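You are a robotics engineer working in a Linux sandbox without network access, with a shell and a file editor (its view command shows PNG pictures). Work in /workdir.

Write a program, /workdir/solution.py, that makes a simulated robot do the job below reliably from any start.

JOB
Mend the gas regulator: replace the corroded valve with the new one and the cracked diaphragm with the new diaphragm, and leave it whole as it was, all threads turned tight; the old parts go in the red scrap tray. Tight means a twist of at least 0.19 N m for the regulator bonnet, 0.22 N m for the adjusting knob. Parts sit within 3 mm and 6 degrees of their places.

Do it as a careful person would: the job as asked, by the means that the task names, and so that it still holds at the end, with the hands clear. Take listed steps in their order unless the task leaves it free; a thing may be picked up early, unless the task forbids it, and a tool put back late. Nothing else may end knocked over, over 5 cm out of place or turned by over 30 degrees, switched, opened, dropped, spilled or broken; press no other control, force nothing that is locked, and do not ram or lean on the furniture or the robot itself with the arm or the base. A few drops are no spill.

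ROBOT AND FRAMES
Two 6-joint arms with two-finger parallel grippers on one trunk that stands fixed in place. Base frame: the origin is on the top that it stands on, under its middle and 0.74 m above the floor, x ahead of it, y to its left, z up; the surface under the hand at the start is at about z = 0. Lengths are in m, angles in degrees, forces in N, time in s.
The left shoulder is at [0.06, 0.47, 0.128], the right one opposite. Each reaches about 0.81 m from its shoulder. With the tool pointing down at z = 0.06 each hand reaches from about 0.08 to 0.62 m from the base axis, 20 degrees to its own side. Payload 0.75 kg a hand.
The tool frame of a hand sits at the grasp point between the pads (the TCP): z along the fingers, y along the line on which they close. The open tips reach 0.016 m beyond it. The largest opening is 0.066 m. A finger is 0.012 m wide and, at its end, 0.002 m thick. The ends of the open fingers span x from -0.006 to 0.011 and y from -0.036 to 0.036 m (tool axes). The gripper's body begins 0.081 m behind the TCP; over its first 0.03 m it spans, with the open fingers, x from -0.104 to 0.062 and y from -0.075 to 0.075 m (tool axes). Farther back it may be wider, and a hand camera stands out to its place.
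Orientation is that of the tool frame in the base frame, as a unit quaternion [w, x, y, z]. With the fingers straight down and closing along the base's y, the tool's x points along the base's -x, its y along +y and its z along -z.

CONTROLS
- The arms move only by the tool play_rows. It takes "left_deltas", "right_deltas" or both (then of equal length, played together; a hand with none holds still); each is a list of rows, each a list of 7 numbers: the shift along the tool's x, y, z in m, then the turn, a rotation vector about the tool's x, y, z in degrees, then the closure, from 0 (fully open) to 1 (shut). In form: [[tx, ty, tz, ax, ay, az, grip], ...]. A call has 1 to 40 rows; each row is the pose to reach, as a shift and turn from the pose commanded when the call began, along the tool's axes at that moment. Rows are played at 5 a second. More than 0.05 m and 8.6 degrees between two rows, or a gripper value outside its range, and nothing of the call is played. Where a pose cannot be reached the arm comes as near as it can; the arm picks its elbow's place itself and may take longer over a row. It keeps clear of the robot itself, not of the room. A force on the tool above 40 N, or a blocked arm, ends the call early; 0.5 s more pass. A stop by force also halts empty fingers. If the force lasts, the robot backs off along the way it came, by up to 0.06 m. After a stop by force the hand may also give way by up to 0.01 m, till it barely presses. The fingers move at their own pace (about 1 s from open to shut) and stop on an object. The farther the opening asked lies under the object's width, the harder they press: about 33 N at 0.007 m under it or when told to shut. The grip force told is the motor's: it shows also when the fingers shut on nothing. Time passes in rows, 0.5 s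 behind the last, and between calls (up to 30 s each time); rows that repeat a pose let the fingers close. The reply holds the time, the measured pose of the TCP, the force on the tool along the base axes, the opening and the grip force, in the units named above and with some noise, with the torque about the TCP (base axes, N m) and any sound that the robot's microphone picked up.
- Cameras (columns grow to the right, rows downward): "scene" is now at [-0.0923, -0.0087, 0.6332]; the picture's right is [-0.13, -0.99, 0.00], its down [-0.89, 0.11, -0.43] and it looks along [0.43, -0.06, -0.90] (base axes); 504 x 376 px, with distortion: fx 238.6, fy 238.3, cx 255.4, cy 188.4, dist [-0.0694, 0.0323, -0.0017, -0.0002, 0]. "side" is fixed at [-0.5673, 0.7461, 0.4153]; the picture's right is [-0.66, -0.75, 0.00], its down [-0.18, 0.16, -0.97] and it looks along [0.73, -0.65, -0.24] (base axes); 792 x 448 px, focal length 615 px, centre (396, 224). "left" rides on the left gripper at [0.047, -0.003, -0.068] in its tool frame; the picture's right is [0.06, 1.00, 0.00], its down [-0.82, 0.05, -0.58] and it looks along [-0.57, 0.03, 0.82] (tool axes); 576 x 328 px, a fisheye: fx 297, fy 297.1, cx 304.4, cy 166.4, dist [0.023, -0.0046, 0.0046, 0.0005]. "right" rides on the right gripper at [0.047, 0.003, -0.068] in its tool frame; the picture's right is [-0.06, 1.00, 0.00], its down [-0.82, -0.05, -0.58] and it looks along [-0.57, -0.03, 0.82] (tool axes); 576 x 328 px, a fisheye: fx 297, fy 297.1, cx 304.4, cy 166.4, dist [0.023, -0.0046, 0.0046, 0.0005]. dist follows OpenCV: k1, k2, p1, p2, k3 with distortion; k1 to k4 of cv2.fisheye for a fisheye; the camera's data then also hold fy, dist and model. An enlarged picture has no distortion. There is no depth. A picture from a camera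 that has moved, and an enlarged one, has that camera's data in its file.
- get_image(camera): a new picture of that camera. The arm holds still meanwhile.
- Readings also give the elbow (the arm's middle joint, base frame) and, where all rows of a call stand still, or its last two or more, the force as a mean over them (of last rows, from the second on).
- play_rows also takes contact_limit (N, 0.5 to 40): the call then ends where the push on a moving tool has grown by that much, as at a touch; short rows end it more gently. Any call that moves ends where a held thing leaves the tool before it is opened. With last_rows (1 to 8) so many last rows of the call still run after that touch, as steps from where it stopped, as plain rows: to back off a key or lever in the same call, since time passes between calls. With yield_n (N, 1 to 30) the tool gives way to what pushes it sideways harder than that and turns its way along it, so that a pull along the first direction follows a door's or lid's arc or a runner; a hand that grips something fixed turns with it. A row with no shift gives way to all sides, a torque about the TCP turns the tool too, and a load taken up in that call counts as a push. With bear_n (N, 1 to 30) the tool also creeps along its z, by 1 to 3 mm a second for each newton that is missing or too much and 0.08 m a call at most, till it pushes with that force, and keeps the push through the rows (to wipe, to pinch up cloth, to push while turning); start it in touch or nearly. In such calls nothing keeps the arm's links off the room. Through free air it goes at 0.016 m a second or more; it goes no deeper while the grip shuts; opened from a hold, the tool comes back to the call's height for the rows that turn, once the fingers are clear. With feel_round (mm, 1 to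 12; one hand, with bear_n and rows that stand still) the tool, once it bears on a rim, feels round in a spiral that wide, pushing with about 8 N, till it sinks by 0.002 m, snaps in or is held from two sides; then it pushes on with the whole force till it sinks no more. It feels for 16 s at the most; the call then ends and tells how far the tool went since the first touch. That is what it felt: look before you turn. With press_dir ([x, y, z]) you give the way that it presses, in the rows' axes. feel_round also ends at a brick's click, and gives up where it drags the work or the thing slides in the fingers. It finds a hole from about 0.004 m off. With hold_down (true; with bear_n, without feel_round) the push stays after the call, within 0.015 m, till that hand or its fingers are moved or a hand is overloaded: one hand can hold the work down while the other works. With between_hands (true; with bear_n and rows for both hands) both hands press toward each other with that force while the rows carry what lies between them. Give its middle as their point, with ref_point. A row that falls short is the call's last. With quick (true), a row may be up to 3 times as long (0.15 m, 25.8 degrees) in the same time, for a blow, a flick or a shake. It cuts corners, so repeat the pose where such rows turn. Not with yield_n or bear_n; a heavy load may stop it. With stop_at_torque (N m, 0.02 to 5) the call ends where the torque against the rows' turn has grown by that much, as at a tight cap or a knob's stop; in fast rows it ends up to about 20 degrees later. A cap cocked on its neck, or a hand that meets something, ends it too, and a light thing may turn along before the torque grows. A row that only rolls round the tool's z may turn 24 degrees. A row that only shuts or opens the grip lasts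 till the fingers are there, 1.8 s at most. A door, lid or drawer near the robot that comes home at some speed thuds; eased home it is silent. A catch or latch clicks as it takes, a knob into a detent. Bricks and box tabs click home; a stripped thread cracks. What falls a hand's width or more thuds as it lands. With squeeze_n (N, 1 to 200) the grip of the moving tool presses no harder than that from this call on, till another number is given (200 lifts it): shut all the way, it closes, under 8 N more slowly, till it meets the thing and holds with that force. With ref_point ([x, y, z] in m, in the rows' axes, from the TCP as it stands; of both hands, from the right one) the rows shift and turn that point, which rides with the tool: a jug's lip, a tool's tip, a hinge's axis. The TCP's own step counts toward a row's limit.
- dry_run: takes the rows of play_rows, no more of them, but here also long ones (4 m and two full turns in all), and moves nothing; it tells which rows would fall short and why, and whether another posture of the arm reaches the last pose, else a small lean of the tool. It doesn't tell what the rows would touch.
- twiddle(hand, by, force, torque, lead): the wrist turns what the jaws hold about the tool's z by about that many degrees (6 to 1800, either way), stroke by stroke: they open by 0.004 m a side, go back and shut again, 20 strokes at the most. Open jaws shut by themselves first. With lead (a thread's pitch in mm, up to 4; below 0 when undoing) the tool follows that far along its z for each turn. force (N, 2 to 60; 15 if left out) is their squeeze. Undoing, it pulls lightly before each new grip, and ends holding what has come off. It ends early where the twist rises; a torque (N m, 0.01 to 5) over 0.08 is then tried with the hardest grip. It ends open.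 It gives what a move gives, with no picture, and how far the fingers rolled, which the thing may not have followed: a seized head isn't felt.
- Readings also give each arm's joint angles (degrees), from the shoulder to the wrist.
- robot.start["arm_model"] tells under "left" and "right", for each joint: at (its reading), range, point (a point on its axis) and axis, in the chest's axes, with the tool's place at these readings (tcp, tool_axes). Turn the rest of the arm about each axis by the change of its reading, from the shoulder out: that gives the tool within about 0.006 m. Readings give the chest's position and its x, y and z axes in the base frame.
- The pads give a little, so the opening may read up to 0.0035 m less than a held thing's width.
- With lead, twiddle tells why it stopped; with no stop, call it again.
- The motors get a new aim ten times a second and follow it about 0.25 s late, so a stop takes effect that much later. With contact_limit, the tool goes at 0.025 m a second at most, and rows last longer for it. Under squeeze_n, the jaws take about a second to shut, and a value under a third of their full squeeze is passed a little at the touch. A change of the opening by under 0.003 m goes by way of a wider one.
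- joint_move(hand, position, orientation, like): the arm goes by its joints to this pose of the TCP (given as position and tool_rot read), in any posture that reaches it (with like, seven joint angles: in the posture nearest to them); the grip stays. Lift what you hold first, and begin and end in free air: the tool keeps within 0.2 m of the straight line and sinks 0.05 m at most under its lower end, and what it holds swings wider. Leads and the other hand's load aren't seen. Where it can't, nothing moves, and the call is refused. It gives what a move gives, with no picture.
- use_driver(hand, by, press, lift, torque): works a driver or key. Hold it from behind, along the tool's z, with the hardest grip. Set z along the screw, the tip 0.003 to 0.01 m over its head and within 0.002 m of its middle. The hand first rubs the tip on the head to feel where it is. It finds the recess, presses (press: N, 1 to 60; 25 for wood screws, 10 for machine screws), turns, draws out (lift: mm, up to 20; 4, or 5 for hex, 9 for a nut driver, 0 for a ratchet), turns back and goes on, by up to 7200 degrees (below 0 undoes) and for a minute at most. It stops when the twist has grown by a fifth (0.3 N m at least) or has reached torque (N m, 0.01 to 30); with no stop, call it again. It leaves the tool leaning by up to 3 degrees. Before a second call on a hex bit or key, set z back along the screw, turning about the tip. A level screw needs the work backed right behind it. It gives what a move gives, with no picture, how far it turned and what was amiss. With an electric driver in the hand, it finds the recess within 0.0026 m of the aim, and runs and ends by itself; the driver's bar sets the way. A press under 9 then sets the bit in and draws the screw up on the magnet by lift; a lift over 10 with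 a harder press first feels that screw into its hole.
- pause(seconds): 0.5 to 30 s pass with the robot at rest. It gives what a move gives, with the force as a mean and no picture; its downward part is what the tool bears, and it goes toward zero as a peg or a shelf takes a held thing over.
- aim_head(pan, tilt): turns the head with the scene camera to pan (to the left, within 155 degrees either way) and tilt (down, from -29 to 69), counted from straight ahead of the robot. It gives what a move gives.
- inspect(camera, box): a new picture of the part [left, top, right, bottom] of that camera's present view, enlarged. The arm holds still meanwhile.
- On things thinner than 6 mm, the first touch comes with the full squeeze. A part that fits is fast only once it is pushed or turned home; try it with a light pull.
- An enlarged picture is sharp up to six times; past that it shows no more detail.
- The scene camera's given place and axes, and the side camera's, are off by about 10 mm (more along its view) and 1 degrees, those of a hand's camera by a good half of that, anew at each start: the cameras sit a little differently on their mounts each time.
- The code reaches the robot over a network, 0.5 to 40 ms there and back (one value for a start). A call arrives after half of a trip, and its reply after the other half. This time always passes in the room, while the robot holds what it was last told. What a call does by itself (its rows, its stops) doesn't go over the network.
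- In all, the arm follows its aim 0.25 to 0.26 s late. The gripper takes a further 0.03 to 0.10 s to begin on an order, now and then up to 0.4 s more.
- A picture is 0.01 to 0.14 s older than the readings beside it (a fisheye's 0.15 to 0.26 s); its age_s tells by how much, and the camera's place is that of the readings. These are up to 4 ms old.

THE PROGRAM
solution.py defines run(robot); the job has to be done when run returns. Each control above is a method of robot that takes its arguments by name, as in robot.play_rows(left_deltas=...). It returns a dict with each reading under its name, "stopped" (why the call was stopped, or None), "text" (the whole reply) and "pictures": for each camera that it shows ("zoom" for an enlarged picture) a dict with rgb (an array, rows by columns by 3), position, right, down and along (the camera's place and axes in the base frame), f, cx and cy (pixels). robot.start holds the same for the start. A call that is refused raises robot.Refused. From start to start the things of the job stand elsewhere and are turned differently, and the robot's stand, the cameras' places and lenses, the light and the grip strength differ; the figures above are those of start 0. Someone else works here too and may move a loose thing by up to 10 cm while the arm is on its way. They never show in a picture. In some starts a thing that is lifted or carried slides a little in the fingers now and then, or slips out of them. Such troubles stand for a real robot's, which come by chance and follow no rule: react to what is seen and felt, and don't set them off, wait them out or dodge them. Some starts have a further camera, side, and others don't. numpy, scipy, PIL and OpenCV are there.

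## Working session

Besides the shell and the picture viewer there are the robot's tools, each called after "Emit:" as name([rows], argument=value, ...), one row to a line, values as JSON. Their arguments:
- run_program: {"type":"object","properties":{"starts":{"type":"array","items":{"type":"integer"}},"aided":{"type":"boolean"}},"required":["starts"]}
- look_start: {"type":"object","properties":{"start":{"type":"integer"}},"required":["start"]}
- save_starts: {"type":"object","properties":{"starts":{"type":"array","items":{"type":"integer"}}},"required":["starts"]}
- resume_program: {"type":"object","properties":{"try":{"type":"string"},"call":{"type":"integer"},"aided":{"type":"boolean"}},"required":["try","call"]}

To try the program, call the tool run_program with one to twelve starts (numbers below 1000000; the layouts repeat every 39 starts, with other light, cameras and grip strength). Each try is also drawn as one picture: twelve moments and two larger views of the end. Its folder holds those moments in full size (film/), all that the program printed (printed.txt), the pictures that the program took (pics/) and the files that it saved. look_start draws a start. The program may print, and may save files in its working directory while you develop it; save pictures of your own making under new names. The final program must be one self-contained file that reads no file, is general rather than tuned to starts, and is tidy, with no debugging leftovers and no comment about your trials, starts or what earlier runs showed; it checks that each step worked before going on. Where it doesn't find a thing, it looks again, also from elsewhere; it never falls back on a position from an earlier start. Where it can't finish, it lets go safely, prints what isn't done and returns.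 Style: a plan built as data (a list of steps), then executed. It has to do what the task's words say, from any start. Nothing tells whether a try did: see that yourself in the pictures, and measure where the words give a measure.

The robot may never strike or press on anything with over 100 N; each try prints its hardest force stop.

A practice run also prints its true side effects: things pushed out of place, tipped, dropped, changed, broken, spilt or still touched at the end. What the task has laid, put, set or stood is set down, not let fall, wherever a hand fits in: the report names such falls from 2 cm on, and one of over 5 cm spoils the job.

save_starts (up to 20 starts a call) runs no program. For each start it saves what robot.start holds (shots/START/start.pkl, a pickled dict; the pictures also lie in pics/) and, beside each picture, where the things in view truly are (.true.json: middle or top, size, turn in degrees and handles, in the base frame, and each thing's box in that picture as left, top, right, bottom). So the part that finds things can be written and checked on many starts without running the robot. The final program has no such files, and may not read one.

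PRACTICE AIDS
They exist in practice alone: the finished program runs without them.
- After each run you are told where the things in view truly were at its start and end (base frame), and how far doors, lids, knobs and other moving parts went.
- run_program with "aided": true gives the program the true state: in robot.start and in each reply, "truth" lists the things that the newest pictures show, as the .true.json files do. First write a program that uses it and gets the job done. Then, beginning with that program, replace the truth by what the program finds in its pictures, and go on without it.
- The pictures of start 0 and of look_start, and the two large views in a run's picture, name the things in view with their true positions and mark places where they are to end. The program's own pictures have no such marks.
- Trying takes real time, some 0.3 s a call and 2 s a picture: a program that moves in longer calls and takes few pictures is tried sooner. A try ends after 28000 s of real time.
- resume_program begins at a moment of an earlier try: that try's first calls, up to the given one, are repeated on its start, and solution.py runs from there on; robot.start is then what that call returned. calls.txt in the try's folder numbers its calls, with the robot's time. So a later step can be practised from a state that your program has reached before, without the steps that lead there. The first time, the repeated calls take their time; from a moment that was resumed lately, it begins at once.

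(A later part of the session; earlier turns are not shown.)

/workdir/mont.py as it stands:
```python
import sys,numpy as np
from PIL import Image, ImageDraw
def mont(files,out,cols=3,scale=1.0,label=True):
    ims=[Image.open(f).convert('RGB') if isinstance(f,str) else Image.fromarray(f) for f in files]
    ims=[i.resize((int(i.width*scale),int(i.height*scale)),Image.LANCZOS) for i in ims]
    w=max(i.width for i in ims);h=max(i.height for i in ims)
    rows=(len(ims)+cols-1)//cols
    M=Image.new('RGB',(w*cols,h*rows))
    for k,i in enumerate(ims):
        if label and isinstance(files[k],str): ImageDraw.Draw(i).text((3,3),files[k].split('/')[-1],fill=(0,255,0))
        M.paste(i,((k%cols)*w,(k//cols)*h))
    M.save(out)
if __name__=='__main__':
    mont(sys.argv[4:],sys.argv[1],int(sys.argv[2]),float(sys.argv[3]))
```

```bash
cd /workdir && cat src/j_work.py; cat v.py off.py
```

```text
# ---------------------------------------------------------------- the work

# Poses of the right tool as x, y, z, yaw and lean; the left one mirrors them.
HOME = (0.33, -0.42, 0.25, 10, 0)
SURVEY = [(0.22, -0.22, 0.24, 60, 0), (0.30, -0.28, 0.22, 150, -15), (0.30, -0.10, 0.22, 170, 10), (0.24, -0.02, 0.22, 95, 25),
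          (0.30, -0.12, 0.22, 100, -20), (0.32, -0.25, 0.20, 125, 25), (0.20, -0.08, 0.22, 20, 15), (0.22, -0.16, 0.22, -30, -15),
          (0.25, -0.20, 0.22, -70, 15), (0.24, -0.06, 0.22, 60, -5)]
RECOGNISED = 0.28
PITCH, THREAD_TURNS = 1.5 * MM, 3.3
BARREL, KNOB = (0.109, 0.0434), (0.138, 0.036)


def posture(arm, x, y, z, yaw, lean):
    return arm.solve(Pose([x, y * arm.side, z], pointing(yaw * arm.side, lean)))


class Mechanic:
    def __init__(self, robot):
        self.arms = right, left = Arm(robot, "right"), Arm(robot, "left")
        right.other, left.other = left, right
        self.eyes, self.bench = Eyes(robot), Bench()
        self.planner = Planner(self.bench, self.arms)
        self.load, self.busy = None, None

    # ------------------------------------------------------------ getting about

    def travel(self, arm, goal, width=None):
        """Brings an arm to a posture, the other one having gone home."""
        if self.busy is arm.other:
            self.go_home()
        self.busy = arm
        if width is not None and abs(arm.width - width) > 2 * MM:
            arm.open_to(width)
        arm.follow(self.planner.route(arm, goal, self.load))

    def go_home(self):
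        if self.busy:
            self.travel(self.busy, posture(self.busy, *HOME))
            self.busy = None

    # ------------------------------------------------------------ looking

    def calibrate(self):
        """Lets all cameras look at the table from many sides, and so finds where they and the hands truly are."""
        for arm in self.arms:
            arm.open_to(OPENING)
            arm.follow(arm.arc(arm.q, posture(arm, *HOME)))
        views = [(picture, None, None) for picture in self.eyes.tiles()]
        self.eyes.learn_table(None, [view[0] for view in views])
        fingertips = []
        for arm in self.arms:
            pictures = []
            for place in SURVEY:
                arm.follow(arm.arc(arm.q, posture(arm, *place)), hold=2)
                pictures.append(self.eyes.take(arm, WIDE_BOX))
                views.append((pictures[-1], arm, arm.q))
            arm.follow(arm.arc(arm.q, posture(arm, *HOME)))
            self.eyes.learn_table(arm, pictures)
            fingertips.append((arm, find_fingertips(pictures, arm)))
        correction, marks = calibrate(self.arms, views, [pair for pair in fingertips if pair[1] is not None])
        self.eyes.scene = self.eyes.scene.carry(correction)
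        if np.median(marks) < 40:
            raise Failed("the cameras do not agree on the table")

    def survey(self):
        """Finds the large things with the scene camera."""
        self.go_home()
        whole = self.eyes.glance(None, np.array([0.3, 0.0, 0.0]), 1.0)
        for fixture in self.bench.fixtures:
            near = spot_fixture(fixture, whole).pose
            picture = self.eyes.glance(None, near.origin, 3.2 * MM * max(fixture.half_sides))
            yaws = (-4, 0, 4, 176, 180, 184) if fixture is self.bench.regulator else (-4, 0, 4)
            fit = fit_fixture(fixture, picture, near, 0.02, yaws)
            if fit.score < 0.25:
                raise Mishap(f"the {fixture.name} is not in sight")
            if fixture is self.bench.regulator and fixture.pose:
                self.bench.move_regulator(fit.pose)
            fixture.pose = fit.pose

    def look(self, arm, point, size):
        """A picture from a hand. Near the regulator it measures that anew."""
        regulator = self.bench.regulator
        near = norm((point - regulator.pose.origin)[:2]) < 0.03
        if near:
            rim = regulator.pose.out(0.06 * UP)
            point, size = (point + rim) / 2, max(size, 0.11) + norm(point - rim) / 2
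        picture = self.eyes.glance(arm, point, size)
        if near:
            held = [(self.load.part.shape, self.load.seen)] if self.load else []
            fit = fit_fixture(regulator, picture, regulator.pose, 0.006, others=self.bench.solids(regulator, point) + held)
            if fit.score > 0.25:
                self.bench.move_regulator(fit.pose)
        return picture

    def identify(self, part, picture, poses, radius):
        others = self.bench.solids(part, poses[0].origin)
        return recognise(part, picture, poses, radius, others)

    def look_at(self, arm, part):
        """Measures a part that is expected before a hand. If it is not there, it counts as lost."""
        picture = self.look(arm, part.centre, 0.07 + 0.8 * part.shape.height)
        fit = self.identify(part, picture, [part.pose], 0.012)
        if fit.score < 1.5 * RECOGNISED:
            floor = part.pose.out(part.shape.rims)[:, 2].min()
            fit = max(fit, self.identify(part, picture, resting_poses(part, part.centre, floor), 0.025), key=lambda fit: fit.score)
        part.pose = fit.pose if fit.score > RECOGNISED else None
        if part.pose is None:
            raise Mishap(f"the {part.name} is not where it was")

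    def look_at_load(self):
        """Measures how the part sits in the fingers."""
        load, part, tool = self.load, self.load.part, self.load.arm.tool
        picture = self.look(load.arm, load.seen.out(part.shape.middle), 0.07 + 0.8 * part.shape.height)
        for swings, slides in (([0], [0]), (range(-45, 46, 9), [-4, 0, 4, 8])):
            poses = [load.seen.turned(turn(degrees * tool.axes[:, 1]), tool.out(PAD)).shifted(slide * MM * tool.axis)
                     for degrees in swings for slide in slides]
            fit = recognise(part, picture, poses, 0.008, self.bench.solids(part, tool.origin), tool)
            if fit.score > 1.5 * RECOGNISED:
                break
        if fit.score < RECOGNISED:
            raise Mishap(f"the {part.name} is not clearly seen in the hand")
        load.pose = tool.relate(fit.pose)

    def overviews(self):
        """Sets of pictures in which to seek a part, ever more thorough."""
        if self.busy:
            yield [self.eyes.take(self.busy, WIDE_BOX)]
        self.survey()
        yield self.eyes.tiles()
        for arm in self.arms:
            pictures = []
            for place in SURVEY:
                self.travel(arm, posture(arm, *place), OPENING)
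                pictures.append(self.eyes.take(arm, WIDE_BOX))
            yield pictures

    def find(self, part):
        """Seeks patches of a part's colour and takes a close look at the best of them."""
        for pictures in self.overviews():
            spots = sorted((spot for picture in pictures for spot in spot_part(part, picture, self.bench)), key=lambda s: -s[0])
            examined = []
            for clearness, spot, floor in spots:
                if len(examined) >= min(len(pictures), 4) or clearness < (0.15 if len(pictures) == 1 else 0):
                    break
                if all(norm(spot - other) > 0.025 for other in examined):
                    examined.append(spot)
                    if self.examine(part, spot, floor):
                        return
        raise Failed(f"the {part.name} is nowhere to be seen")

    def examine(self, part, spot, floor):
        try:
            arm, pose = self.planner.viewpoint(spot, 0.15 + part.shape.height)
            self.travel(arm, arm.solve(pose), OPENING)
        except Mishap:
            return False
        picture = self.look(arm, spot, 0.09 + 0.8 * part.shape.height)
        fit = self.identify(part, picture, resting_poses(part, spot, floor), 0.03)
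        part.pose = fit.pose if fit.score > RECOGNISED else None
        return part.pose is not None

    # ------------------------------------------------------------ handling parts

    def pick(self, part, goal):
        arm, pose, rise = self.planner.grasp(part, goal)
        planned, (point, width, _) = part.pose, part.pinch
        self.travel(arm, arm.solve(pose.shifted(rise * UP)), width + FINGER_PLAY)
        self.look_at(arm, part)
        if norm(part.pinch[0] - point) > 0.006 or angle(part.pose.axis, planned.axis) > 8:
            return
        pose = pose.shifted(part.pinch[0] - point)
        if not arm.creep(pose, 1 * MM, 8 * MM):
            raise Mishap(f"something is in the way to the {part.name}")
        arm.open_to(0)
        if not -0.006 < arm.width - width < 0.004:
            raise Mishap(f"the fingers have missed the {part.name}")
        self.load, part.pose = Load(arm, part, pose.relate(part.pose), arm.width), None
        if not arm.creep(arm.tool.shifted(rise * UP), 1 * MM, 6 * MM):
            raise Mishap(f"the {part.name} does not come free")
        self.look_at_load()

    def put(self, goal):
        """Sets the load down at its goal or, where this grip cannot, upright and handy on the table."""
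        load, arm, part = self.load, self.load.arm, self.load.part
        cost, way = self.planner.set_down(load, goal)
        if goal != "table" and cost > DETOUR_COST:
            goal, (cost, way) = "table", self.planner.set_down(load, "table", goal)
        if way is None:
            raise Failed(f"there is no room to set the {part.name} down")
        pose, rise, place, yaw, tilt = way
        self.travel(arm, arm.solve(pose.shifted(rise * UP)))
        if goal == "tray":
            self.check_tray(arm)
        for _ in range(5):
            self.look_at_load()
            if goal == "seat":
                place = self.bench.places(part, goal)[0][1]
            pose = load.setting(place, yaw, tilt)
            miss = arm.tool.origin - pose.origin
            if goal == "seat" and miss[2] > 0.035:
                arm.creep(pose.shifted(0.019 * UP), 0.7 * MM, 6 * MM)
            elif angle(pose.axis, arm.tool.axis) > 4:
                arm.move(pose.shifted(miss[2] * UP))
            else:
                break
        if goal == "seat":
            arm.creep(pose.shifted(-0.5 * MM * UP))
            self.look_at_load()
            if not self.bench.seated(part, load.seen, 1.5):
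                arm.creep(arm.tool.shifted((rise - load.seen.origin[2] + place[2]) * UP), 1 * MM)
                raise Mishap(f"the {part.name} does not go into its seat")
        elif not arm.creep(pose.shifted(-0.5 * MM * UP), 2 * MM, 8 * MM) and arm.tool.origin[2] > pose.origin[2] + 0.005:
            raise Mishap(f"something lies where the {part.name} should go")
        self.release()
        self.look_at(arm, part)

    def check_tray(self, arm):
        tray = self.bench.tray
        picture = self.eyes.glance(arm, tray.pose.origin, 0.3)
        held = [(self.load.part.shape, self.load.seen)] if self.load else []
        fit = fit_fixture(tray, picture, tray.pose, 0.01, others=held)
        if fit.score < 0.22 or norm(fit.pose.origin - tray.pose.origin) > 0.008:
            self.survey()
            raise Mishap("the tray is not where it was")

    def release(self):
        """Opens the fingers and lifts them clear of the part."""
        load, arm, part = self.load, self.load.arm, self.load.part
        part.pose, self.load = load.seen, None
        arm.open_to(load.width + FINGER_PLAY + 2 * MM)
        top = part.pose.out(part.shape.rims)[:, 2].max()
        arm.follow(arm.arc(arm.q, arm.raised(arm.q, arm.tool.origin[2] + top + 0.014 - arm.tool.out(PAD)[2]), 0.008))

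    def recover(self, mishap):
        """After a mishap: sees whether the hand still has its load, and frees an empty one."""
        print(f"{mishap}; trying again")
        arm = self.busy
        if arm is None:
            return
        self.planner.shunned.append(arm.tool)
        if self.load and arm.width < self.load.width - 0.006:
            self.load = None
        if self.load is None:
            arm.open_to(max(arm.width + FINGER_PLAY, 0.03) if arm.closure > 0.9 else arm.width)
        if self.planner.room(arm, [arm.q], arm.width, self.load)[0] < 0.005:
            arm.follow(arm.arc(arm.q, arm.raised(arm.q, arm.tool.origin[2] + 0.025), 0.006))

    def persist(self, advance, tries, what):
        """Repeats a move toward a goal, whatever comes between, until it reports the goal reached."""
        mishap = None
        for _ in range(tries):
            try:
                if mishap:
                    mishap, last = None, mishap
                    self.recover(last)
                if advance():
                    self.planner.shunned.clear()
                    return
            except Mishap as trouble:
                mishap = trouble
        raise Failed(what)

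    # ------------------------------------------------------------ the steps of the plan

    def get_bearings(self):
        self.calibrate()
        self.persist(lambda: self.survey() or True, 3, "the regulator, the tray, the board and the leaflet are not all in sight")
        for part in self.bench.parts.values():
            if not part.name.startswith("new"):
                part.pose = self.bench.seat(part)

    def locate(self, name):
        part = self.bench.parts[name]
        self.persist(lambda: self.find(part) or True, 3, f"the {name} is not found")

    def bring(self, name, goal):
        part = self.bench.parts[name]

        def advance():
            if self.load:
                self.put(goal)
            elif part.pose is None:
                self.find(part)
            else:
                self.pick(part, goal)
            return part.pose is not None and self.bench.lies(part, goal)

        self.persist(advance, 30, f"the {name} cannot be brought to the {goal}")

    def take_hold(self, arm, pose, width):
        """Shuts the fingers round the bonnet or the knob, which stand between them."""
        arm.creep(pose, 0.7 * MM, 8 * MM)
        arm.open_to(0)
        if abs(arm.width - width) > 0.006:
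            raise Mishap("the fingers have missed the bonnet")

    def reach_round(self, grip, end):
        """Brings the open fingers round the bonnet or the knob, at one end of a stroke, and shuts them."""
        height, width = grip
        bonnet = self.bench.parts["bonnet"]
        height += bonnet.pose.origin[2] - self.bench.seat(bonnet).origin[2]
        arm, run = self.planner.stroke(height, width + FINGER_PLAY)
        run = run[::-1] if end else run
        if arm is self.busy and norm(arm.tool.out(TIP * UP) - run[0].out(TIP * UP)) < 0.006:
            back = sorted(range(len(run)), key=lambda k: norm(turn_of(run[k].axes @ arm.tool.axes.T)))[0]
            arm.follow([arm.solve(pose) for pose in run[back::-1]])
        else:
            above = run[0].shifted((bonnet.pose.out(BONNET.height * UP)[2] + 0.012 - height) * UP)
            self.travel(arm, arm.raised(arm.solve(run[0]), above.origin[2]), width + FINGER_PLAY)
            before = self.bench.regulator.pose.origin
            self.look_at(arm, bonnet)
            run = [pose.shifted(at(self.bench.regulator.pose.origin - before, 0)) for pose in run]
        self.take_hold(arm, run[0], width)
        return arm, run

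    def unscrew(self):
        """Turns the bonnet off its thread by its barrel; the knob stays in it."""
        bonnet, turned = self.bench.parts["bonnet"], 0.0

        def advance():
            nonlocal turned
            arm, run = self.reach_round(BARREL, 1)
            start, stroke = arm.tool.origin - run[0].origin, 5.0 * (len(run) - 1)
            lifts = [min(turned + 5 * k, 360 * THREAD_TURNS) - min(turned, 360 * THREAD_TURNS) for k in range(len(run))]
            arm.follow([arm.solve(pose.shifted(start + lift / 360 * PITCH * UP)) for pose, lift in zip(run, lifts)], free=False)
            turned += stroke
            bonnet.pose = self.bench.seat(bonnet).shifted(min(turned / 360 * PITCH, bonnet.thread * MM) * UP)
            free = False
            if turned > 360 * THREAD_TURNS:
                low = arm.tool
                free = arm.creep(low.shifted(0.008 * UP), 1 * MM)
                arm.creep(low, 1 * MM)
            arm.open_to(BARREL[1] + FINGER_PLAY)
            return free

        self.persist(advance, 40, "the bonnet does not come off its thread")
        self.lift_off()

    def lift_off(self):
        arm = self.busy
        arm.follow(arm.arc(arm.q, arm.raised(arm.q, 0.182), 0.008))

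    def tighten(self, name, torque):
        """Turns the bonnet or the knob in until it resists with a torque."""
        grip, bonnet = {"bonnet": BARREL, "knob": KNOB}[name], self.bench.parts["bonnet"]

        def advance():
            arm, run = self.reach_round(grip, 0)
            start, done = arm.tool.origin - run[0].origin - 2 * MM * UP, 0
            while done < len(run) - 1 and arm.torque[2] < torque:
                steps = range(done + 1, min(done + (3 if arm.torque[2] < 0.2 else 1), len(run) - 1) + 1)
                arm.follow([arm.solve(run[k].shifted(start - 5 * k / 360 * PITCH * UP)) for k in steps], hold=0, free=False)
                done = steps[-1]
            tight = arm.torque[2] >= torque
            rise = max(bonnet.pose.origin[2] - self.bench.seat(bonnet).origin[2] - 5 * done / 360 * PITCH, 0)
            bonnet.pose = self.bench.seat(bonnet).shifted(rise * UP)
            arm.open_to(grip[1] + FINGER_PLAY)
            return tight

        self.persist(advance, 40, f"the {name} does not get tight")
        self.lift_off()
        self.look_at(self.busy, bonnet)

    def clear_hands(self):
        self.go_home()
"""v.py RUN cols scale call[r]... : pictures of a run with their fits (r = raw)"""
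from off import *
from PIL import Image
SH={t.name:t.shape for t in fixtures()+parts()}
def pics(run):
    L=pickle.load(open(f'runs/{run}/dev.pkl','rb'))[1];F=sorted(glob.glob(f'runs/{run}/pics/*_zoom.png'),key=lambda f:int(f.split('/')[-1].split('_')[0]))
    return {p['call']:dict(p,file=f) for p,f in zip(L,F[len(F)-len(L):])}
def load(run,call,D=None):
    p=dict((D or pics(run))[call]);p['rgb']=np.array(Image.open(p['file']).convert('RGB'))
    P=pic(p);P.table=p['table'];P.fits=[(n,Pose(o,a),s) for n,o,a,s in p['fits']];return P
if __name__=='__main__':
    run=sys.argv[1];D=pics(run);ims=[]
    for c in sys.argv[4:]:
        P=load(run,int(c.rstrip('r')),D);im=P.rgb.copy()
        if not c.endswith('r'):
            best={}
            for n,po,s in P.fits:
                if s>best.get(n,(None,-1))[1]: best[n]=(po,s)
            for n,(po,s) in best.items(): im=draw(P,[(SH[n],po)],im=im,col=(0,255,255) if n in('regulator','tray') else (0,255,0))
        cv2.putText(im,c,(4,24),0,.9,(0,255,0),2);ims.append(im)
    mont(ims,'pics/m.png',int(sys.argv[2]),float(sys.argv[3]))
"""offline helpers"""
import glob,pickle,sys,time
for _f in sorted(glob.glob('src/*.py')): exec(compile(open(_f).read(),_f,'exec'))
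from mont import mont
np.set_printoptions(suppress=True,linewidth=170,precision=2)
def shots(d): return pickle.load(open((f'runs/{d}' if d.endswith('/') else glob.glob(f'runs/{d}*')[0])+'/shots.pkl','rb'))
def pic(p):
    P=Picture(p,Pose(p['C'],p['R']),[(Fingers(p['width']),Pose(*p['tool']))] if 'width' in p else []);P.raw=p;return P
def draw(P,items,others=(),k=1,im=None,col=(0,255,0)):
    im=cv2.resize(P.rgb,None,fx=k,fy=k,interpolation=cv2.INTER_CUBIC) if im is None else im
    for sh,po in items:
        pts,_=P.outline(sh,po,others)
        for u in (P.project(po.out(pts))+.5)*k-.5: cv2.circle(im,tuple(int(x) for x in np.round(u*16)),14,col,-1,cv2.LINE_AA,4)
    return im
```

```bash
cd /workdir && ls runs/018_start0 | head -20; grep -v '^\[[0-9]*\]       ' runs/018_start0/log.txt | cut -c1-170 | sed -n 1,140p
```

```text
calls.txt
dev.pkl
film
film.png
log.txt
pics
printed.txt
solution.py
[0] STEP 0 find the cameras' places and the things  real 0s cpu 1s
[1]      open 66 -> 66.0 at [ 305.7 -177.1  296.3] Tz -0.03
[3]      open 66 -> 66.0 at [337.2 104.9 231.3] Tz -0.02
[54]    fit regulator 0.39 [238.3 -26.   -0.3] yaw -93.2
[55]    fit tray 0.46 [ 327.2 -279.9    0.2] yaw -82.7
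[56]    fit board 0.80 [247.8 268.3  -1.2] yaw -91.8
[57]    fit leaflet 0.74 [434.9  34.9   0.1] yaw -91.7
[57] STEP 1 find the new valve  real 226s cpu 28s
[59]    fit regulator 0.40 [238.3 -25.9  -0.3] yaw -93.2
[60]    fit tray 0.47 [ 327.3 -280.     0.1] yaw -82.6
[61]    fit board 0.80 [247.8 268.3  -1.1] yaw -91.8
[62]    fit leaflet 0.74 [434.9  34.9   0.1] yaw -91.7
[70]    see new valve n34 0.61 [ 53.4 144.3  -1. ] tilt 0.3@143  TRUE [0.059, 0.146, 0.011] t0
[70] STEP 2 find the new diaphragm  real 250s cpu 33s
[74]    fit regulator 0.39 [238.3 -25.9  -0.3] yaw -93.2
[75]    fit tray 0.47 [ 327.2 -280.     0.2] yaw -82.6
[76]    fit board 0.80 [247.8 268.3  -1.1] yaw -91.8
[77]    fit leaflet 0.74 [434.9  34.9   0.1] yaw -91.7
[85]    see new diaphragm n34 0.67 [296.8 128.6  -0.3] tilt 0.1@-68  TRUE [0.302, 0.129, 0.01] t0
[85] STEP 3 unscrew the bonnet  real 284s cpu 40s
[87]      open 55 -> 55.1 at [ 328.4 -424.8  248.6] Tz -0.03
[89]    fit regulator 0.62 [239.  -24.7   0.3] yaw -93.2
[89]    see bonnet n1 0.36 [238.9 -25.   58.8] tilt 0.2@47  TRUE [0.242, -0.025, 0.093] t0
[89]    see bonnet n34 0.37 [238.9 -25.   58.7] tilt 0.2@64  TRUE [0.242, -0.025, 0.093] t0
[101]     creep True miss [-0.6  0.2 -0.6]
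[102]      open 0 -> 43.9 at [239.2 -24.6 124.2] Tz 0.02
[105]      open 55 -> 55.9 at [240.2 -24.8 125.5] Tz -0.05
[115]     creep True miss [ 0.3  0.4 -0.6]
[116]      open 0 -> 43.7 at [239.1 -24.6 126.1] Tz -0.02
[119]      open 55 -> 55.6 at [240.  -24.9 127.8] Tz 0.00
[129]     creep True miss [-0.1 -0.   0.1]
[130]      open 0 -> 43.7 at [239.1 -25.4 127.6] Tz 0.02
[133]      open 55 -> 55.6 at [239.6 -25.5 129.5] Tz 0.03
[142]     creep True miss [-0.1  0.5  0.1]
[143]      open 0 -> 43.4 at [239.4 -23.6 129.8] Tz 0.00
[148]     creep True miss [ 0.8  0.1 -0.3]
[151]     creep True miss [-0.5 -0.4  0.3]
[152]      open 55 -> 55.1 at [239.7 -24.5 132.2] Tz 0.01
[153] STEP 4 lay the bonnet aside  real 754s cpu 47s
[153]   grasp bonnet right [235.9 -26.7 129.8] yaw -149 lean 0 rise 64 cpu 0.2
[155]    fit regulator 0.63 [238.6 -26.1   0.3] yaw -93.1
[155]    see bonnet n1 0.39 [238.4 -26.2  63.1] tilt 0.6@35  TRUE [0.242, -0.025, 0.098] t0
[155]    see bonnet n34 0.38 [238.4 -26.2  63.1] tilt 0.6@36  TRUE [0.242, -0.025, 0.098] t0
[167]     creep True miss [ 0.  -0.8 -0.6]
[168]      open 0 -> 44.2 at [235.8 -28.3 127.4] Tz -0.02
[190]     creep True miss [ 0.5 -0.2  0.3]
[191]    fit regulator 0.52 [239.1 -26.3   0.4] yaw -93.0
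[191]    see bonnet n1 0.35 [239.3 -26.7 127.2] tilt 0.4@24 inhand [ 3.9 -0.4 64.7] slant 0.4 TRUE [0.243, -0.026, 0.162] t0
[191]    see bonnet n44 0.35 [239.3 -26.8 128. ] tilt 0.5@35 inhand [ 3.9 -0.3 63.9] slant 0.4 TRUE [0.243, -0.026, 0.162] t0
[193]    see bonnet n1 0.37 [ 184.6 -186.2   30. ] tilt 0.1@119 inhand [ 3.8 -0.3 64.3] slant 0.4 TRUE [0.187, -0.185, 0.065] t1
[193]    see bonnet n44 0.37 [ 184.6 -186.2   30. ] tilt 0.1@119 inhand [ 3.8 -0.3 64.3] slant 0.4 TRUE [0.187, -0.185, 0.065] t1
[197]     creep True miss [-0.1  0.4  0.6]
[198]      open 58 -> 58.2 at [ 181.8 -186.6   64.2] Tz -0.02
[200]    see bonnet n1 0.35 [ 184.6 -184.3   -0.3] tilt 0.5@14  TRUE [0.188, -0.183, 0.035] t0
[200]    see bonnet n34 0.36 [ 184.6 -184.3   -0.3] tilt 0.5@24  TRUE [0.188, -0.183, 0.035] t0
[200] STEP 5 lay the button aside  real 889s cpu 61s
[200]   grasp button right [235.8 -27.8 125.9] yaw -156 lean 0 rise 19 cpu 0.2
[201]      open 44 -> 44.2 at [ 182.5 -185.7  121. ] Tz 0.05
[203]    fit regulator 0.70 [239.1 -25.7   0.3] yaw -92.9
[203]    see button n1 0.60 [239.  -25.7 100.8] tilt 0.0@-54  TRUE [0.242, -0.025, 0.108] t0
[208]     creep True miss [ 0.  -0.2  0.2]
[209]      open 0 -> 30.7 at [235.6 -26.7 125.3] Tz -0.03
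[214]     creep True miss [0.2 0.4 0.4]
[215]    fit regulator 0.67 [239.2 -25.8   0.4] yaw -92.8
[215]    see button n1 0.55 [238.9 -24.8 119.7] tilt 0.2@-136 inhand [ 3.5  0.1 24.5] slant 0.6 TRUE [0.242, -0.024, 0.127] t0
[217]    see button n1 0.52 [365.7 -49.9  39.3] tilt 0.7@-128 inhand [ 3.5  0.  24.5] slant 0.6 TRUE [0.369, -0.05, 0.047] t1
[222]     creep True miss [-0.2  0.7  0.5]
[223]      open 45 -> 44.7 at [360.8 -51.8  24.7] Tz -0.03
[225]    see button n1 0.61 [364.3 -49.8  -0.1] tilt 0.2@-18  TRUE [0.368, -0.05, 0.008] t0
[225] STEP 6 lay the spring aside  real 938s cpu 64s
[225]   grasp spring right [236.4 -28.4 110.4] yaw -136 lean 0 rise 28 cpu 0.2
[227]    fit regulator 0.69 [238.7 -26.3  -0.1] yaw -92.8
[227]    see spring n1 0.47 [238.8 -25.6  68.8] tilt 0.7@-3  TRUE [0.243, -0.025, 0.088] t0
[236]     creep True miss [ 0.2 -0.8  0.1]
[237]      open 0 -> 30.7 at [237.2 -27.8 109.9] Tz 0.03
[249]     creep True miss [ 0.4  0.6 -0.4]
[250]    fit regulator 0.66 [238.8 -25.8  -0.1] yaw -92.8
[250]    see spring n1 0.50 [239.9 -25.   97.3] tilt 0.6@34 inhand [ 2.9 -0.2 39.7] slant 1.0 TRUE [0.243, -0.024, 0.115] t0
[252]    see spring n1 0.53 [110.2 -95.6  32.5] tilt 0.4@-131 inhand [ 3.2 -0.3 39.5] slant 0.9 TRUE [0.113, -0.094, 0.05] t1
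[257]     creep False miss [0.  0.3 2.1]
[258]      open 45 -> 44.7 at [106.5 -93.3  41.2] Tz 0.00
[260]    see spring n1 0.54 [110.  -94.7   1.7] tilt 0.1@-57  TRUE [0.113, -0.093, 0.019] t0
[260] STEP 7 lay the ring aside  real 1001s cpu 66s
[260]   grasp ring right [235.3 -24.9  90.4] yaw 164 lean 0 rise 28 cpu 0.2
[261]      open 58 -> 57.7 at [106.6 -94.   65.7] Tz -0.04
[263]    fit regulator 0.66 [239.3 -25.4   0.1] yaw -93.3
[263]    see ring n1 0.64 [239.8 -25.   68.5] tilt 0.2@-41  TRUE [0.243, -0.025, 0.075] t0
[270]     creep True miss [0.9 0.4 0.3]
[271]      open 0 -> 44.2 at [236.  -24.5  89.9] Tz -0.05
[281]     creep True miss [-0.  -0.4  0.5]
[282]    fit regulator 0.65 [238.9 -26.1   0.2] yaw -93.5
[282]    see ring n1 0.71 [239.5 -25.8  97.3] tilt 0.3@-86 inhand [ 3.7 -0.1 21.2] slant 0.5 TRUE [0.243, -0.025, 0.103] t0
[284]    see ring n1 0.65 [ 365.3 -139.5   35.9] tilt 0.5@-127 inhand [ 3.7 -0.1 21.2] slant 0.6 TRUE [0.368, -0.139, 0.042] t1
[290]     creep True miss [0.2 0.3 0.4]
[291]      open 58 -> 58.2 at [ 363.2 -137.6   21.1] Tz 0.05
[293]    see ring n1 0.72 [ 365.8 -139.7   -0.1] tilt 0.2@-24  TRUE [0.369, -0.14, 0.006] t0
[293] STEP 8 scrap the cracked diaphragm  real 1059s cpu 69s
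[293]   grasp cracked diaphragm right [235.3 -25.8  91.2] yaw 173 lean 0 rise 26 cpu 6.8
[294]      open 34 -> 34.3 at [ 362.9 -138.2   39.7] Tz 0.00
[296]    fit regulator 0.65 [239.  -25.9   0.2] yaw -93.4
[296]    see cracked diaphragm n1 0.54 [239.7 -25.5  66.1] tilt 0.2@164  TRUE [0.243, -0.025, 0.075] t0
[308]     creep True miss [-0.5 -0.   0.8]
[309]      open 0 -> 21.3 at [235.5 -25.   92.1] Tz 0.05
[314]     creep True miss [ 0.4 -0.1  0.7]
[315]    fit regulator 0.66 [238.9 -26.3   0.2] yaw -93.2
[315]    see cracked diaphragm n1 0.58 [239.7 -25.5  92.5] tilt 0.2@176 inhand [ 4.  -0.  26.1] slant 0.4 TRUE [0.243, -0.025, 0.102] t0
[317]    fit tray 0.38 [ 327.2 -279.9    0.2] yaw -82.6
[318]    see cracked diaphragm n1 0.63 [ 322.4 -249.6   38.9] tilt 0.4@-112 inhand [ 4. -0. 26.] slant 0.3 TRUE [0.324, -0.25, 0.048] t0
[323]     creep True miss [-1.  -0.8  0.1]
[324]      open 35 -> 35.4 at [ 319.1 -248.3   29.9] Tz 0.00
[326]    see cracked diaphragm n1 0.66 [ 322.2 -250.2    3.7] tilt 0.1@-169  TRUE [0.325, -0.25, 0.014] t0
[326] STEP 9 scrap the corroded valve  real 1120s cpu 79s
[326]   grasp corroded valve right [235.3 -26.6  88.7] yaw -178 lean 0 rise 20 cpu 4.4
[327]      open 26 -> 26.3 at [ 321.2 -246.9   52.3] Tz 0.00
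[329]    fit regulator 0.66 [238.7 -25.9   0.2] yaw -93.5
[329]    see corroded valve n1 0.44 [238.8 -25.7  58.1] tilt 0.2@-97  TRUE [0.243, -0.025, 0.069] t0
[343]     creep True miss [-0.2  0.4  0.2]
[344]      open 0 -> 12.5 at [235.2 -25.6  89.1] Tz 0.03
[348]     creep True miss [ 0.   0.4 -0.8]
[349]    fit regulator 0.65 [238.9 -26.    0. ] yaw -93.2
[349]    see corroded valve n1 0.51 [239.1 -25.4  77.5] tilt 1.6@73 inhand [ 3.7  0.5 30.5] slant 1.8 TRUE [0.243, -0.024, 0.088] t2
[351]    fit tray 0.33 [ 327.3 -279.4    0.4] yaw -82.2
[352]    see corroded valve n1 0.50 [ 332.3 -325.2   38.1] tilt 0.4@-167 inhand [ 3.4  0.5 31.2] slant 1.9 TRUE [0.334, -0.325, 0.05] t1
[357]     creep True miss [ 0.8 -0.7 -0.1]
[358]      open 27 -> 26.5 at [ 331.2 -321.7   34.7] Tz 0.00
[360]    see corroded valve n1 0.50 [ 333.6 -324.4    3.8] tilt 0.2@-69  TRUE [0.335, -0.325, 0.015] t0
[360] STEP 10 fit the new valve  real 1180s cpu 86s
[360]   grasp new valve left [ 54.8 141.   29.5] yaw -67 lean 0 rise 20 cpu 1.3
[362]      open 26 -> 26.0 at [329.1 422.5 254.7] Tz 0.01
[364]    see new valve n1 0.67 [ 53.6 144.7  -1. ] tilt 0.2@158  TRUE [0.059, 0.146, 0.011] t0
[371]     creep True miss [-0.3  0.3  0.3]
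[372]      open 0 -> 12.5 at [ 54.6 142.4  29.6] Tz 0.04
[377]     creep True miss [-0.1 -0.2 -0.2]
[378]    see new valve n1 0.66 [ 53.6 144.7  19.2] tilt 0.4@-174 inhand [ 2.7  0.1 29.7] slant 0.4 TRUE [0.059, 0.146, 0.031] t0
[380]    fit regulator 0.63 [237.2 -24.8  -1.1] yaw -93.1
[380]    see new valve n1 0.08 [239.4 -25.   75.2] tilt 0.5@71 inhand [ 2.6 -0.  30.8] slant 0.3 TRUE [0.244, -0.025, 0.086] t0
[380]    see new valve n44 0.14 [243.4 -28.9  72.3] tilt 10.2@135 inhand [-3.   0.1 33.7] slant 10.4 TRUE [0.244, -0.025, 0.086] t0
[380]   MISHAP the new valve is not clearly seen in the hand
[382]    fit regulator 0.61 [237.4 -25.3   0. ] yaw -93.3
[382]    see new valve n1 0.57 [238.8 -25.2  68.7] tilt 0.2@98 inhand [ 2.8  0.  30.5] slant 0.1 TRUE [0.244, -0.025, 0.079] t0
```

```bash
cd /workdir && awk -F'[][]' '$2>=382 && $2<=400' runs/018_start0/log.txt | cut -c1-150; echo ...; awk -F'[][]' '$2>=168 && $2<=190' runs/018_start0/log.txt | cut -c1-120; sed -n 100,104p runs/018_start0/calls.txt | cut -c1-400
```

```text
[382]    fit regulator 0.61 [237.4 -25.3   0. ] yaw -93.3
[382]    see new valve n1 0.57 [238.8 -25.2  68.7] tilt 0.2@98 inhand [ 2.8  0.  30.5] slant 0.1 TRUE [0.244, -0.025, 0.079] t0
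[383]       l n1 at [239.9 -24.6  99.4] err [-0.1  0.1  0.2] q5 83 F [ 1.6 -5.5  0.1] Tz -0.06 w 12.5
[384]       l n1 at [239.8 -24.8  98.5] err [-0.2 -0.2  3.1] q5 83 F [-0.5  0.3 -0.1] Tz 0.05 w 12.5
[385]       l n1 at [240.1 -25.8  97.4] err [ 0.  -1.1  2.9] q5 83 F [ 1.8 -1.4  0.5] Tz -0.01 w 12.5
[386]       l n1 at [239.7 -24.6  96.7] err [-0.4  0.  -0.7] q5 83 F [-1.9  6.2 -1.3] Tz 0.04 w 12.5
[387]       l n1 at [240.  -24.8  90.6] err [-0.1 -0.2 -1.6] q5 83 F [ 1.  -3.8  2. ] Tz 0.02 w 12.5
[388]       l n1 at [240.  -25.   89.1] err [-0.1 -0.3  1. ] q5 83 F [ 1.2 -0.4  1.5] Tz -0.04 w 12.5
[389]       l n1 at [239.9 -24.9  88.8] err [-0.1 -0.3  0.5] q5 83 F [ 1.4 -1.8  4. ] Tz 0.00 w 12.5
[389]     creep True miss [-0.1 -0.2  0.7]
[390]    fit regulator 0.59 [237.6 -25.9  -0.1] yaw -93.4
[390]    see new valve n1 0.47 [237.8 -25.3  57.6] tilt 0.9@-118 inhand [ 2.4  0.3 31.1] slant 0.8 TRUE [0.242, -0.025, 0.069] t1
[391]      open 27 -> 26.5 at [239.3 -23.3  88.8] Tz 0.05
[392]       l n3 at [238.6 -21.3 104. ] err [-0.7  2.  -5.7] q5 83 F [-0.5 -0.7 -2.1] Tz 0.06 w 26.5
[393]    fit regulator 0.60 [237.7 -25.9  -0. ] yaw -93.3
[393]    see new valve n1 0.66 [238.2 -25.6  57.5] tilt 1.0@176  TRUE [0.242, -0.025, 0.069] t0
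[393] STEP 11 fit the new diaphragm  real 1253s cpu 92s
[393]   grasp new diaphragm left [299.7 130.8  24.7] yaw 37 lean 0 rise 22 cpu 1.4
[394]      open 34 -> 34.6 at [238.6 -22.1 105.7] Tz -0.03
[395]       l n10 at [302.9 130.3  50.7] err [ 3.2 -0.5  4. ] q5 90 F [ 1.1 -0.3  1.6] Tz -0.05 w 34.6
[396]    see new diaphragm n1 0.66 [296.6 128.4  -0.2] tilt 0.2@96  TRUE [0.302, 0.129, 0.01] t0
[397]       l n1 at [296.8 129.6  48.9] err [-2.7 -1.  -1.8] q5 90 F [ 0.2 -0.4  0.8] Tz -0.02 w 34.6
[398]       l n1 at [299.  129.   48.6] err [-0.5 -1.6  0.7] q5 90 F [ 0.3 -1.1  1.7] Tz -0.04 w 34.6
[399]       l n1 at [299.6 130.1  48. ] err [ 0.2 -0.5  0.3] q5 90 F [-0.4 -0.5  0.7] Tz -0.08 w 34.6
[400]       l n1 at [300.1 131.7  41.1] err [0.6 1.2 1.1] q5 90 F [ 0.2 -1.1  1.2] Tz 0.00 w 34.6
...
[168]      open 0 -> 44.2 at [235.8 -28.3 127.4] Tz -0.02
[169]       r n1 at [236.  -28.4 128.1] err [ 0.1 -0.1 -5.3] q5 -136 F [-0.3  0.5 -3.1] Tz -0.05 w 44.2
[170]       r n1 at [235.6 -28.7 131.6] err [-0.2 -0.5 -2.5] q5 -136 F [ 0.1  1.  -4. ] Tz 0.03 w 44.2
[171]       r n1 at [235.5 -28.6 138.1] err [-0.3 -0.4  0.5] q5 -136 F [ 0.5  0.6 -4.2] Tz 0.00 w 44.2
[172]       r n1 at [236.2 -27.4 145. ] err [0.3 0.9 0.9] q5 -136 F [ 0.9  2.6 -2.4] Tz -0.03 w 44.2
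[173]       r n1 at [236.2 -29.5 150.6] err [ 0.4 -1.2 -0.4] q5 -136 F [ 1.   0.  -4.3] Tz 0.02 w 44.2
[174]       r n1 at [235.2 -28.1 154.9] err [-0.6  0.2  4.3] q5 -136 F [-1.9 -3.9 -3.3] Tz -0.07 w 44.2
[175]       r n1 at [235.3 -28.  161.5] err [-0.5  0.3  0.3] q5 -136 F [-2.1 -5.4 -3.8] Tz 0.00 w 44.2
[176]       r n1 at [235.4 -28.2 165.8] err [-0.5  0.1 -1.6] q5 -136 F [-2.3 -4.4 -3.5] Tz -0.01 w 44.2
[177]       r n1 at [237.1 -28.3 173.2] err [ 1.3 -0.   1.9] q5 -136 F [-2.3 -4.9 -4.2] Tz 0.06 w 44.2
[178]       r n1 at [235.2 -27.5 172.5] err [-0.6  0.8  0.3] q5 -136 F [ 0.5  0.6 -0.2] Tz 0.00 w 44.2
[179]       r n1 at [236.6 -28.6 170.4] err [ 0.8 -0.3 -1.1] q5 -136 F [ 0.6  2.  -0.2] Tz -0.01 w 44.2
[180]       r n1 at [236.1 -28.  174.2] err [ 0.3  0.3 -2.2] q5 -136 F [-0.1 -1.2 -4.7] Tz 0.03 w 44.2
[181]       r n1 at [236.  -27.6 180.1] err [ 0.2  0.7 -0.1] q5 -136 F [ 0.4  0.7 -2.4] Tz 0.03 w 44.2
[182]       r n1 at [235.6 -28.6 185.1] err [-0.2 -0.3 -1. ] q5 -136 F [-0.8 -0.9 -3.7] Tz 0.00 w 44.2
[183]       r n1 at [235.9 -28.3 189.9] err [ 0.1  0.  -1.2] q5 -136 F [ 1.   0.2 -3.5] Tz 0.00 w 44.2
[184]       r n1 at [235.1 -28.4 193.2] err [-0.7 -0.1  0.4] q5 -136 F [ 0.   0.2 -4. ] Tz -0.02 w 44.2
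[185]       r n1 at [236.4 -28.7 193.5] err [ 0.6 -0.5  1.9] q5 -136 F [-0.7  0.5 -1.5] Tz -0.01 w 44.2
[186]       r n1 at [235.5 -28.  193.3] err [-0.3  0.3  1.5] q5 -136 F [-0.3 -1.9 -2. ] Tz 0.00 w 44.2
[187]       r n1 at [236.9 -28.4 193.2] err [ 1.1 -0.2  1.5] q5 -136 F [-0.1 -1.  -1.1] Tz -0.06 w 44.2
[188]       r n1 at [234.7 -28.9 193.4] err [-1.1 -0.6  0.2] q5 -136 F [-2.  -5.4 -3.4] Tz -0.02 w 44.2
[189]       r n1 at [235.2 -28.1 193.7] err [-0.6  0.1  0.3] q5 -136 F [-2.4 -5.4 -3.9] Tz -0.04 w 44.2
[190]       r n1 at [236.3 -28.4 191.9] err [ 0.5 -0.1  0.9] q5 -136 F [ 0.  -0.3  0.3] Tz 0.02 w 44.2
[190]     creep True miss [ 0.5 -0.2  0.3]
100 155.3 s play_rows
101 156.3 s play_rows
102 158.1 s play_rows
103 166.6 s play_rows
104 172.8 s play_rows
```

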